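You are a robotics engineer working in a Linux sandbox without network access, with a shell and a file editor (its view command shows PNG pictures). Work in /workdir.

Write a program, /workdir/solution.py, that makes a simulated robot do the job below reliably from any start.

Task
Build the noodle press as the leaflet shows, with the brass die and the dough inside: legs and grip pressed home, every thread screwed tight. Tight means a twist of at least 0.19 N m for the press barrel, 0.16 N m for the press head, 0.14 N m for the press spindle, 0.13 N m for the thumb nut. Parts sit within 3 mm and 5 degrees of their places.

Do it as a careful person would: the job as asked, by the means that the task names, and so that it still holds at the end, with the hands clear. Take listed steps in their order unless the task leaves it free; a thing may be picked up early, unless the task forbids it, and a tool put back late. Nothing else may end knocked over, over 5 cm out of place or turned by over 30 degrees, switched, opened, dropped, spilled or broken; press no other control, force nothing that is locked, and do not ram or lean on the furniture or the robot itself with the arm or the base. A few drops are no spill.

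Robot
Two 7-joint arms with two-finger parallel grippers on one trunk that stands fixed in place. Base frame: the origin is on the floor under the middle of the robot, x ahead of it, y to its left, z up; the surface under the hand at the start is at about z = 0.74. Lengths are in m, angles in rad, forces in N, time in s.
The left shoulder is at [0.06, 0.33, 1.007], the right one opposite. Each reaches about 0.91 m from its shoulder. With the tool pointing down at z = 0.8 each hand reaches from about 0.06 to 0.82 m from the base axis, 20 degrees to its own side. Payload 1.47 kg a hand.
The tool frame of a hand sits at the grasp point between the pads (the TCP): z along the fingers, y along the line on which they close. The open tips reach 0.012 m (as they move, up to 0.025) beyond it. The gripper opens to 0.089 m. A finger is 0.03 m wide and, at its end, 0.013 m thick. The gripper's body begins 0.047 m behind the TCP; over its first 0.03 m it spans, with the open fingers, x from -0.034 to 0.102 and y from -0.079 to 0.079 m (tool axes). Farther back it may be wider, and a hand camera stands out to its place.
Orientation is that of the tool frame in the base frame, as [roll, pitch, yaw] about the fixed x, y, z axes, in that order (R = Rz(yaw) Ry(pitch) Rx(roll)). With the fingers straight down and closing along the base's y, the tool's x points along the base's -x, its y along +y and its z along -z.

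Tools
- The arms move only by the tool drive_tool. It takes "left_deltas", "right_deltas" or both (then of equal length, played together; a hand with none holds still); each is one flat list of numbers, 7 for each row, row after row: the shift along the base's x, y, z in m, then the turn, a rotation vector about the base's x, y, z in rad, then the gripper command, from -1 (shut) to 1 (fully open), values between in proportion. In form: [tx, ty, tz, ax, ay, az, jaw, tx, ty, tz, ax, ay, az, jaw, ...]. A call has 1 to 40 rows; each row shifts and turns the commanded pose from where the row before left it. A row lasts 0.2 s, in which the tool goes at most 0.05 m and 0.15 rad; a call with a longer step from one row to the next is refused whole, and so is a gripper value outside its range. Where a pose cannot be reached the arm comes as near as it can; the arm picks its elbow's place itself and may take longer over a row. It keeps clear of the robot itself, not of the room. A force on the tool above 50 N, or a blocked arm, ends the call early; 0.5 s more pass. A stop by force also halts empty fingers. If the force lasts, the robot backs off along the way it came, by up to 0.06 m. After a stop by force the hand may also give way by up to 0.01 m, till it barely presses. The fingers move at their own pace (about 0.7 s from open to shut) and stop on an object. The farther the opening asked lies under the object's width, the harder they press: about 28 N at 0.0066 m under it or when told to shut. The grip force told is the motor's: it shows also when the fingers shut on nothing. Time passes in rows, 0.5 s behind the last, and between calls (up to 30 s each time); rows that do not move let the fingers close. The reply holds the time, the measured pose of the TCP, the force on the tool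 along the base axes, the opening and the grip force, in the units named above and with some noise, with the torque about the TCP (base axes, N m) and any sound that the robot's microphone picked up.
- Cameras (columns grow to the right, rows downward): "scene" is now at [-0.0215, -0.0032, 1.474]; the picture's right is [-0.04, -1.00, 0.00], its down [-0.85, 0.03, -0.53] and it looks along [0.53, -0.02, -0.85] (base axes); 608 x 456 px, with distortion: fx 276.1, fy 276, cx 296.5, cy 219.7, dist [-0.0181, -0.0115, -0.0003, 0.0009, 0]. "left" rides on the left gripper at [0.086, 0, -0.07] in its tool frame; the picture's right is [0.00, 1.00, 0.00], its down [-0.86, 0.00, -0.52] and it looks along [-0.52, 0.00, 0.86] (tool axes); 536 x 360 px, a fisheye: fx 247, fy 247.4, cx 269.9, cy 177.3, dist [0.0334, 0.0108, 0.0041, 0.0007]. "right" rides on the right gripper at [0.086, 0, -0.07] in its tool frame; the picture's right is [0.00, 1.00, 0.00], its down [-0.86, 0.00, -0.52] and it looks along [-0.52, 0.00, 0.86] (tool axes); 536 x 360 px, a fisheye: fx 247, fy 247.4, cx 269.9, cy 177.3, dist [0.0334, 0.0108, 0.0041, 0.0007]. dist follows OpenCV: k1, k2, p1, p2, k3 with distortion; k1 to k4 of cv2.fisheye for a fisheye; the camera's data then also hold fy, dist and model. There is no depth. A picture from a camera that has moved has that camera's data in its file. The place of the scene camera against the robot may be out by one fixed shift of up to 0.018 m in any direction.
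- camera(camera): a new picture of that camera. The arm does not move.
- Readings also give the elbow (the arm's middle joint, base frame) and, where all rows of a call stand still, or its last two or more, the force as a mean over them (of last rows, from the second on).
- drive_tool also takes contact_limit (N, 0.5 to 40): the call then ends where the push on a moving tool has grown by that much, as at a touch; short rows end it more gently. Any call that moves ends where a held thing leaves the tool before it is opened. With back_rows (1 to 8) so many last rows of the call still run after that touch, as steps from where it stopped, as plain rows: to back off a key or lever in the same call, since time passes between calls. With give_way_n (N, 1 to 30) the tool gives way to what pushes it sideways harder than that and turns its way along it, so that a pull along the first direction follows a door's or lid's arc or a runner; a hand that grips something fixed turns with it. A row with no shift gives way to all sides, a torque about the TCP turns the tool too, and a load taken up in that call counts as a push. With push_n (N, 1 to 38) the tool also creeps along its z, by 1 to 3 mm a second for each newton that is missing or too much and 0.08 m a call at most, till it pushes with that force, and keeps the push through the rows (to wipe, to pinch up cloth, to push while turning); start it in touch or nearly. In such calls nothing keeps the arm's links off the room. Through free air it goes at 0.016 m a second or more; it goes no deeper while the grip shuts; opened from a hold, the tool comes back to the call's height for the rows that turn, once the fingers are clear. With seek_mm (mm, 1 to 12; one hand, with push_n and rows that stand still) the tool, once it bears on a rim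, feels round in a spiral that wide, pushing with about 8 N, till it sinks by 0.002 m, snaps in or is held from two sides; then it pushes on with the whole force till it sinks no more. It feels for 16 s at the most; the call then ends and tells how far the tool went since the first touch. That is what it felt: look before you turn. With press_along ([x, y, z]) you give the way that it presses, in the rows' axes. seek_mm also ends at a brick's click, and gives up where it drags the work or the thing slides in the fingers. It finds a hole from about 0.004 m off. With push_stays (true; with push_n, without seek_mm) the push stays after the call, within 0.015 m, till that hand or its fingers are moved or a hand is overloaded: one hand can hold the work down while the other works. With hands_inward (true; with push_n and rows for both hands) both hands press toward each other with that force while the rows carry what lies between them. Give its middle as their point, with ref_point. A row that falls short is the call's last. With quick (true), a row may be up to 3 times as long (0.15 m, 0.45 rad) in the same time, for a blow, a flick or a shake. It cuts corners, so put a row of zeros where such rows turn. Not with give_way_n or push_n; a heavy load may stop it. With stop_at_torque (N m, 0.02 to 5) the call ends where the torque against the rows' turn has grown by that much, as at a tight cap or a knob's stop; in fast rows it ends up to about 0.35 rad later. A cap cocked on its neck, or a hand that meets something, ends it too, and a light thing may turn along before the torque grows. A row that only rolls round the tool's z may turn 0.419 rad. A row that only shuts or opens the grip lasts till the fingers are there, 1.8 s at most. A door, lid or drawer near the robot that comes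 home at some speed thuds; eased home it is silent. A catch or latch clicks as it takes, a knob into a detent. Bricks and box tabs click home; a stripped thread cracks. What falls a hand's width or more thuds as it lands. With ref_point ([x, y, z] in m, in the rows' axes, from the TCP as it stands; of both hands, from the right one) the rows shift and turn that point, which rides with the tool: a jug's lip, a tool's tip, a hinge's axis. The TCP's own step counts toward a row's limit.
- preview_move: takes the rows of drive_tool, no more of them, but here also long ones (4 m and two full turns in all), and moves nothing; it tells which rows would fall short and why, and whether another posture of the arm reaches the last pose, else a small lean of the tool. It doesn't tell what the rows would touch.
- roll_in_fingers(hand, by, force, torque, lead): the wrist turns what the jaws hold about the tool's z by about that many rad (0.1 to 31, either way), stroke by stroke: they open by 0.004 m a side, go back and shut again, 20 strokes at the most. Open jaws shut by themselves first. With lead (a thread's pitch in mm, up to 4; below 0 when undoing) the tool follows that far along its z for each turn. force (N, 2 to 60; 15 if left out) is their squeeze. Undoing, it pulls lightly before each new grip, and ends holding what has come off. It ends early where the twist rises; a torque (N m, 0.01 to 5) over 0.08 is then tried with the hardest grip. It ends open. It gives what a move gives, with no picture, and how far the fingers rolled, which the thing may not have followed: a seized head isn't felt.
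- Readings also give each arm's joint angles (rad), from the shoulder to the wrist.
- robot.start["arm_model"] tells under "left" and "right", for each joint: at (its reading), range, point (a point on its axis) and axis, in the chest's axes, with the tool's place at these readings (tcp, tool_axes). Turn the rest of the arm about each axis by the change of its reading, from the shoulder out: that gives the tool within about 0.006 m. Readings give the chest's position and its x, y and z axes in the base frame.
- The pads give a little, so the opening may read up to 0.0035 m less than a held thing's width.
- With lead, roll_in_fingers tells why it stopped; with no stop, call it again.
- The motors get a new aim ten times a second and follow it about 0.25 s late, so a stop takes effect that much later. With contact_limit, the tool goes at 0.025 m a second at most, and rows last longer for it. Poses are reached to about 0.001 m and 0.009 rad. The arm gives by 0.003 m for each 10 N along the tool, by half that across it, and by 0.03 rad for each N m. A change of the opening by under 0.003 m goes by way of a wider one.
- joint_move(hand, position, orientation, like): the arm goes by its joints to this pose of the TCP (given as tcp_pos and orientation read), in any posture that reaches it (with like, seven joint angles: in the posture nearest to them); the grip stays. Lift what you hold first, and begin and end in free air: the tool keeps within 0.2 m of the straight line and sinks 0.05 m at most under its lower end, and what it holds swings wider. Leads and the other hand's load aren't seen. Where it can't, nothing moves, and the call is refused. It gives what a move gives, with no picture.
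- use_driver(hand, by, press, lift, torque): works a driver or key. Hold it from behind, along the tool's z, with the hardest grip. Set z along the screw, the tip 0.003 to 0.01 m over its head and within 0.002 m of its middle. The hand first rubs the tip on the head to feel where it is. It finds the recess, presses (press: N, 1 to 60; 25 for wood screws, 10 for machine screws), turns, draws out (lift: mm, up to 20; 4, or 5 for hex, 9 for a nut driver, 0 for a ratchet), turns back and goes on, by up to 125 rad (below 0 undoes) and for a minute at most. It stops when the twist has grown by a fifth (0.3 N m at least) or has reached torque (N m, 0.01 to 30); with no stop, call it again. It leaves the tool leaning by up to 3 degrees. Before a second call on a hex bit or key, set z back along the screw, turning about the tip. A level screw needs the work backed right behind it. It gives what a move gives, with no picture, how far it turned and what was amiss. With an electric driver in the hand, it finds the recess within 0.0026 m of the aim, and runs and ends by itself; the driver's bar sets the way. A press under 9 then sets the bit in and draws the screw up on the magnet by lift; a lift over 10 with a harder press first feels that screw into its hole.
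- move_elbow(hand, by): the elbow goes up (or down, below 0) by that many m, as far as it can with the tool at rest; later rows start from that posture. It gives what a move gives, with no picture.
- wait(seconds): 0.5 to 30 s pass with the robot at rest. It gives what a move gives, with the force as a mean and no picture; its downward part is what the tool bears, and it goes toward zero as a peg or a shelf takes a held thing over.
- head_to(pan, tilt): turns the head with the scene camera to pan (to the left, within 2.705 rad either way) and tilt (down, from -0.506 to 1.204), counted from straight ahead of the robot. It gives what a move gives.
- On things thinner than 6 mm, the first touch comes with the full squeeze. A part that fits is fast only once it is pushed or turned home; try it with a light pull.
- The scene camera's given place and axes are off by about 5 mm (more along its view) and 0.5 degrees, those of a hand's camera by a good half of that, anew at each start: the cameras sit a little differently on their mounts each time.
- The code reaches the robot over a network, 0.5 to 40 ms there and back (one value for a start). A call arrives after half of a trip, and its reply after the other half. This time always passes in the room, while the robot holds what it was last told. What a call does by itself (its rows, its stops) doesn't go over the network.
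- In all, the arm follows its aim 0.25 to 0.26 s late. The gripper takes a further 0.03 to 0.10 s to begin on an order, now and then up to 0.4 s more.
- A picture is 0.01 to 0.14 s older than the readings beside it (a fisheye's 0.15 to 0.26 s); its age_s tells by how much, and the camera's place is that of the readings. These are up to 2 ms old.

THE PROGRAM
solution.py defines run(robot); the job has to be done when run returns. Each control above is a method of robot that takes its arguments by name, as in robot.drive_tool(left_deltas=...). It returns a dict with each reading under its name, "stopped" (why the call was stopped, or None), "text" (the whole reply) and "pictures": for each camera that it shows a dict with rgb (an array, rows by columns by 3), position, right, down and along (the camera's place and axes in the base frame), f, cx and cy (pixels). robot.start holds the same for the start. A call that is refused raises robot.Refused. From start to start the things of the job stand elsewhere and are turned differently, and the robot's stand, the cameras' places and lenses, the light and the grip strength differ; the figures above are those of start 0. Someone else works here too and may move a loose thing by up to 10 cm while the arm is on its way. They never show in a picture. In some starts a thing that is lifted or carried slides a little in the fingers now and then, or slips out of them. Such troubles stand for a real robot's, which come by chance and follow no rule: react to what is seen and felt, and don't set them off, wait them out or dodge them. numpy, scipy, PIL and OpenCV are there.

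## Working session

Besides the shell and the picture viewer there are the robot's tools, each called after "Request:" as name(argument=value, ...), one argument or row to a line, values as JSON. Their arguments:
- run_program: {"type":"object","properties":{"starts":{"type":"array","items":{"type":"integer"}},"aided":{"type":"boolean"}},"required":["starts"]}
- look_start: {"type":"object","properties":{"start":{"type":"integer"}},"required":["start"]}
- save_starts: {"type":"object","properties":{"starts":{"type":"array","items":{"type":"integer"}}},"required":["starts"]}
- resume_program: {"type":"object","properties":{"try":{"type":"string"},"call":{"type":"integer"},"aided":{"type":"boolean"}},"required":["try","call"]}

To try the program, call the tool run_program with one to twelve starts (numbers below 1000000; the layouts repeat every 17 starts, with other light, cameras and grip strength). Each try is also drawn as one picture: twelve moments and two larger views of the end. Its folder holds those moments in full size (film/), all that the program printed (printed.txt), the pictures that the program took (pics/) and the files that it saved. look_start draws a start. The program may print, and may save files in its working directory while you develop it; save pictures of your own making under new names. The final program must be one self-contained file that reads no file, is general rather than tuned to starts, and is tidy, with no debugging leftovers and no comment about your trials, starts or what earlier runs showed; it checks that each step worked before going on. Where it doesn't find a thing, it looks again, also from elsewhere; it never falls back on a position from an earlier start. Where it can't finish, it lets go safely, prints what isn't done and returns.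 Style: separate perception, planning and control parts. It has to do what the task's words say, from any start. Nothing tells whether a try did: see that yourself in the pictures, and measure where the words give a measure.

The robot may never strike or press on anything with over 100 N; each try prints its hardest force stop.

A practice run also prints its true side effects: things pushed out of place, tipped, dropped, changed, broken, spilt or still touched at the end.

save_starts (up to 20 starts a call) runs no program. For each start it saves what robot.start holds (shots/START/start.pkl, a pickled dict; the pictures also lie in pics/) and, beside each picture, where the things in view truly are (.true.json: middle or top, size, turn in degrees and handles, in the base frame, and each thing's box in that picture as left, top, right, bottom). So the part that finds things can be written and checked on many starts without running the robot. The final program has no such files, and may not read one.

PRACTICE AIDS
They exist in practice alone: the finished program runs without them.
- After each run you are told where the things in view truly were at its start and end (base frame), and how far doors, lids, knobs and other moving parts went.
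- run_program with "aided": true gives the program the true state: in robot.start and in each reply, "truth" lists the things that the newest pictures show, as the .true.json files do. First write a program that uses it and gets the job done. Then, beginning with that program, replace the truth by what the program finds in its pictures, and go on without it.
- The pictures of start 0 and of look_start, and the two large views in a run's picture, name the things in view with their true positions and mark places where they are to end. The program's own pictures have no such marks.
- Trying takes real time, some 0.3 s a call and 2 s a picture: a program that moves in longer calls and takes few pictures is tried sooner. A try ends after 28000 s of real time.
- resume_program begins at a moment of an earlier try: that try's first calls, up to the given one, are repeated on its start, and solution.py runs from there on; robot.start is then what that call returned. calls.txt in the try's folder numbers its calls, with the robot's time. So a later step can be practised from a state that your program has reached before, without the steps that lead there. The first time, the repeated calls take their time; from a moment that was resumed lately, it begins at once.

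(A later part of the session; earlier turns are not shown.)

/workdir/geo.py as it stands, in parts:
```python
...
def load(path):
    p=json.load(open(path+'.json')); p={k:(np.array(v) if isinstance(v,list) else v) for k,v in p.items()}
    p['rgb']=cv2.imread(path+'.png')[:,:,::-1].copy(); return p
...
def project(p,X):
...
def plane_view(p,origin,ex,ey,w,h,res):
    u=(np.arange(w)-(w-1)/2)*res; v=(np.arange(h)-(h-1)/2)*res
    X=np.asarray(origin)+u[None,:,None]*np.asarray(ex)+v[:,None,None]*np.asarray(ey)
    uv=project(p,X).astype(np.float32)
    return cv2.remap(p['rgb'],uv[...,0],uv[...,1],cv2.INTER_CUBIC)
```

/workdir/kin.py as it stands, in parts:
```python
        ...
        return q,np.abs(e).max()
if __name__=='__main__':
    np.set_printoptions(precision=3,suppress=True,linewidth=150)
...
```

```bash
cd /workdir; cat > side.py <<'E'
from geo import *
import glob
def grid(im,res,step=0.005,z0=0):
    im=np.clip(im*1.25,0,255).astype(np.uint8).copy(); h,w=im.shape[:2]
    for k in range(-30,31):
        u=int(round((w-1)/2+k*step/res)); v=int(round((h-1)/2+k*step/res))
        L=12 if k%2==0 else 6
        cv2.line(im,(u,h-L),(u,h),(255,0,0),1); cv2.line(im,(0,v),(L,v),(255,0,0),1)
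        if k%2==0:
            cv2.putText(im,str(int(round((z0-k*step)*1000))),(13,v+4),0,0.35,(255,0,0),1)
            cv2.putText(im,str(int(round(k*step*1000))),(u-8,h-14),0,0.35,(255,0,0),1)
    return im
if __name__=='__main__':
    out=[]
    for run,o,y,idx,zs in (('009_start16','left',-0.08,(0,2,4,6),(1.0005,0.9996,1.0002,1.0)),('009_start12','left',-0.08,(0,2,4,6),(1.0271,0.9998,1.0002,0.9995)),('009_start13','right',0.08,(0,2),(1.0491,1.0269))):
        fs=sorted(glob.glob(f'runs/{run}/pics/*{o}.png'))[1:]
        for i,z in zip(idx,zs):
            p=load(fs[i][:-4]); 
            out.append(grid(plane_view(p,[0.42,y,z-0.04],[np.sign(-y)*-1,0,0],[0,0,-1],380,480,0.00022),0.00022,z0=-0.04))
    cv2.imwrite('m1.png',np.vstack([np.hstack(out[:5]),np.hstack(out[5:])])[:,:,::-1])
    out=[]
    for run,o,idx in (('009_start16','left',(1,3,5,7)),('009_start12','left',(1,3,5,7)),('009_start13','right',(1,3))):
        fs=sorted(glob.glob(f'runs/{run}/pics/*{o}.png'))[1:]
        for i in idx:
            im=cv2.imread(fs[i])[::-1,::-1]; out.append(cv2.resize(np.clip(im[110:240,205:325]*1.4,0,255).astype(np.uint8),None,fx=3,fy=3,interpolation=cv2.INTER_CUBIC))
    cv2.imwrite('m2.png',np.vstack([np.hstack(out[:5]),np.hstack(out[5:])]))
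E
python3 side.py
```

```text
(no output)
```

View /workdir/m1.png

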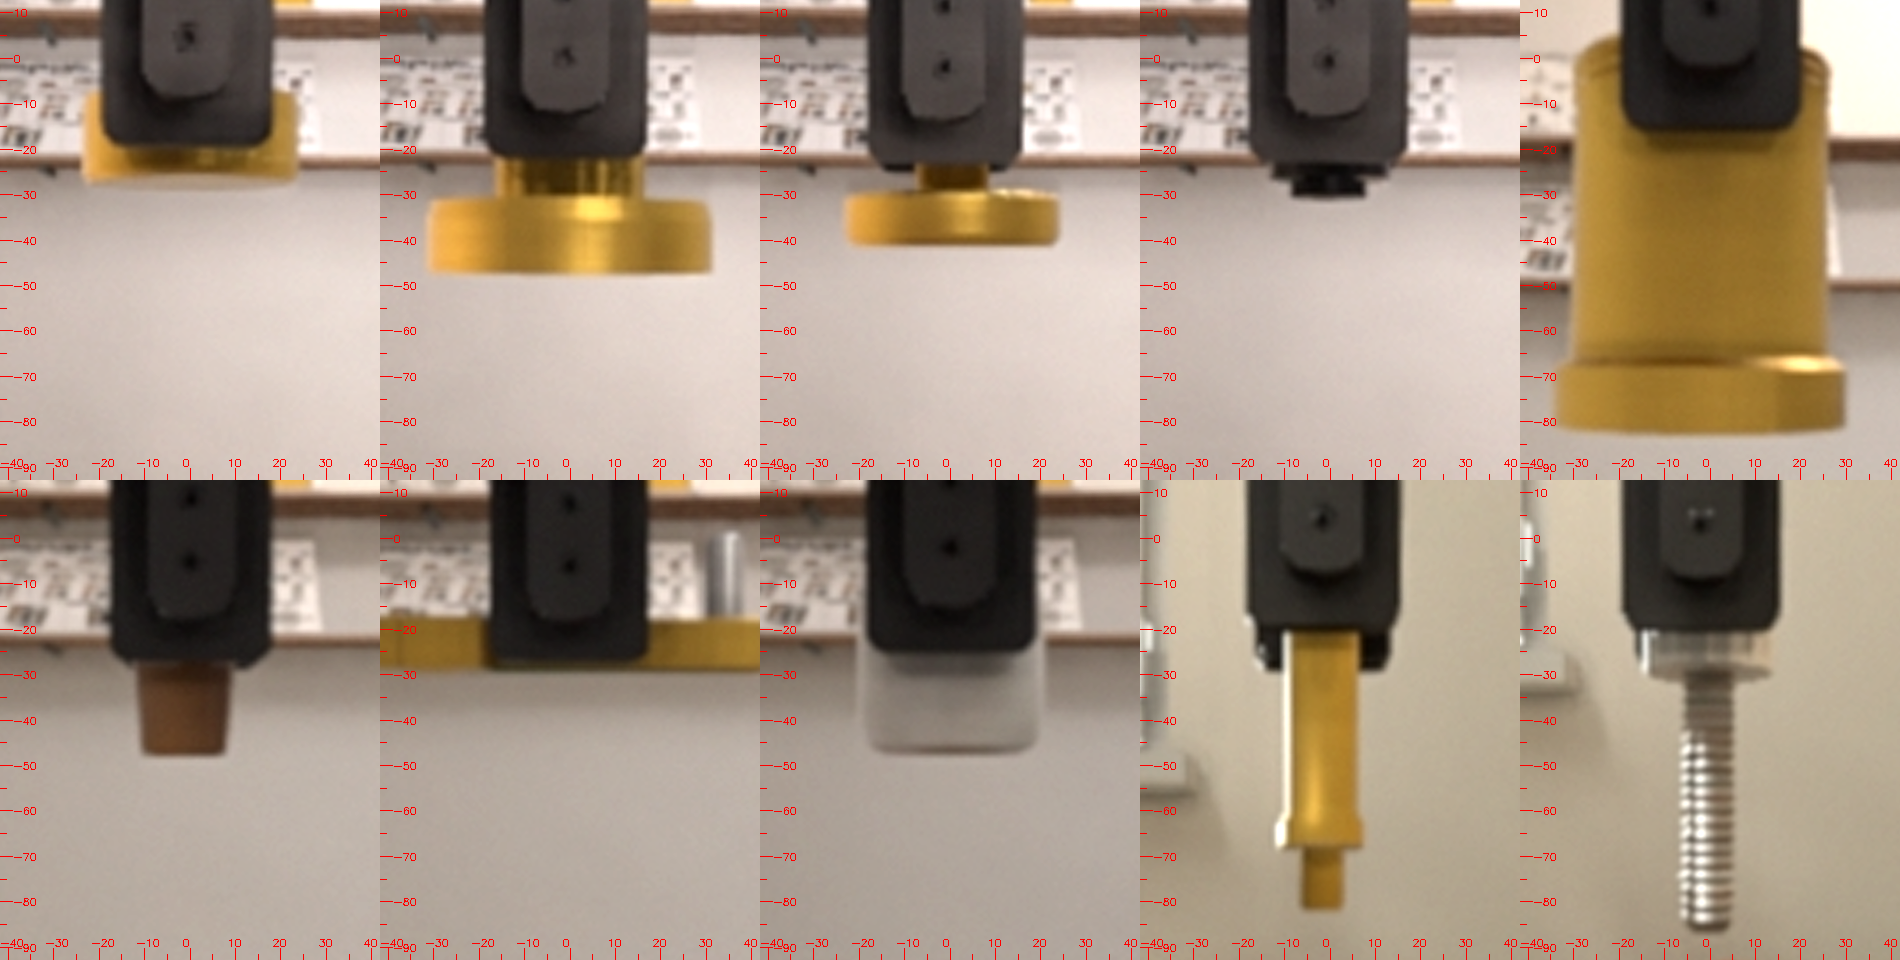

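View /workdir/m2.png

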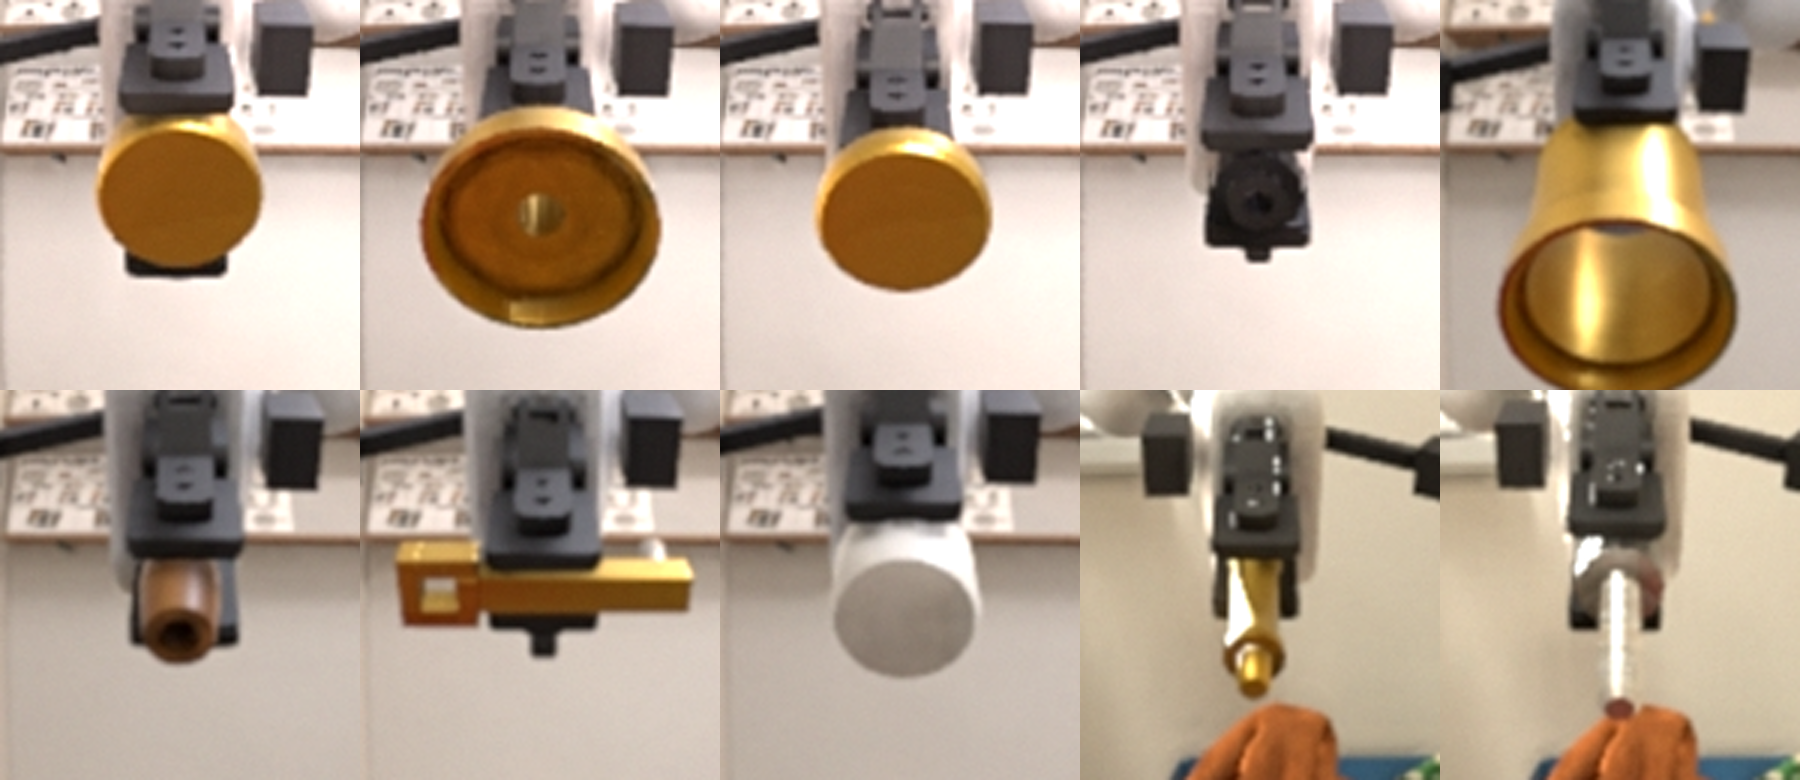

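```bash
cd /workdir; python3 -c "
from side import *
fs=sorted(glob.glob('runs/009_start5/pics/*left.png'))[1:]
P=[load(f[:-4]) for f in fs]
def up(p,c,w=110,h=75,s=3):
    u,v=project(p,np.array(c)).astype(int); im=np.pad(p['rgb'],((150,150),(150,150),(0,0)))[v-h+150:v+h+150,u-w+150:u+w+150][::-1,::-1]
    return cv2.resize(np.clip(im*1.3,0,255).astype(np.uint8),None,fx=s,fy=s,interpolation=cv2.INTER_CUBIC)
a=np.hstack([up(P[3],[0.53,0.02,0.76],120,70,4),up(P[7],[0.48,0.21,0.76],120,70,4)])
fs=sorted(glob.glob('runs/009_start16/pics/*left.png'))[-6:]
o=[grid(plane_view(load(f[:-4]),[0.42,-0.08,1.0+0.03],[-1,0,0],[0,0,-1],480,400,0.0004),0.0004,0.01,z0=0.03) for f in (fs[1],fs[2],fs[3],fs[4])]
cv2.imwrite('m1.png',np.vstack([a,np.hstack(o)])[:,:,::-1])
"
```

```text
(no output)
```

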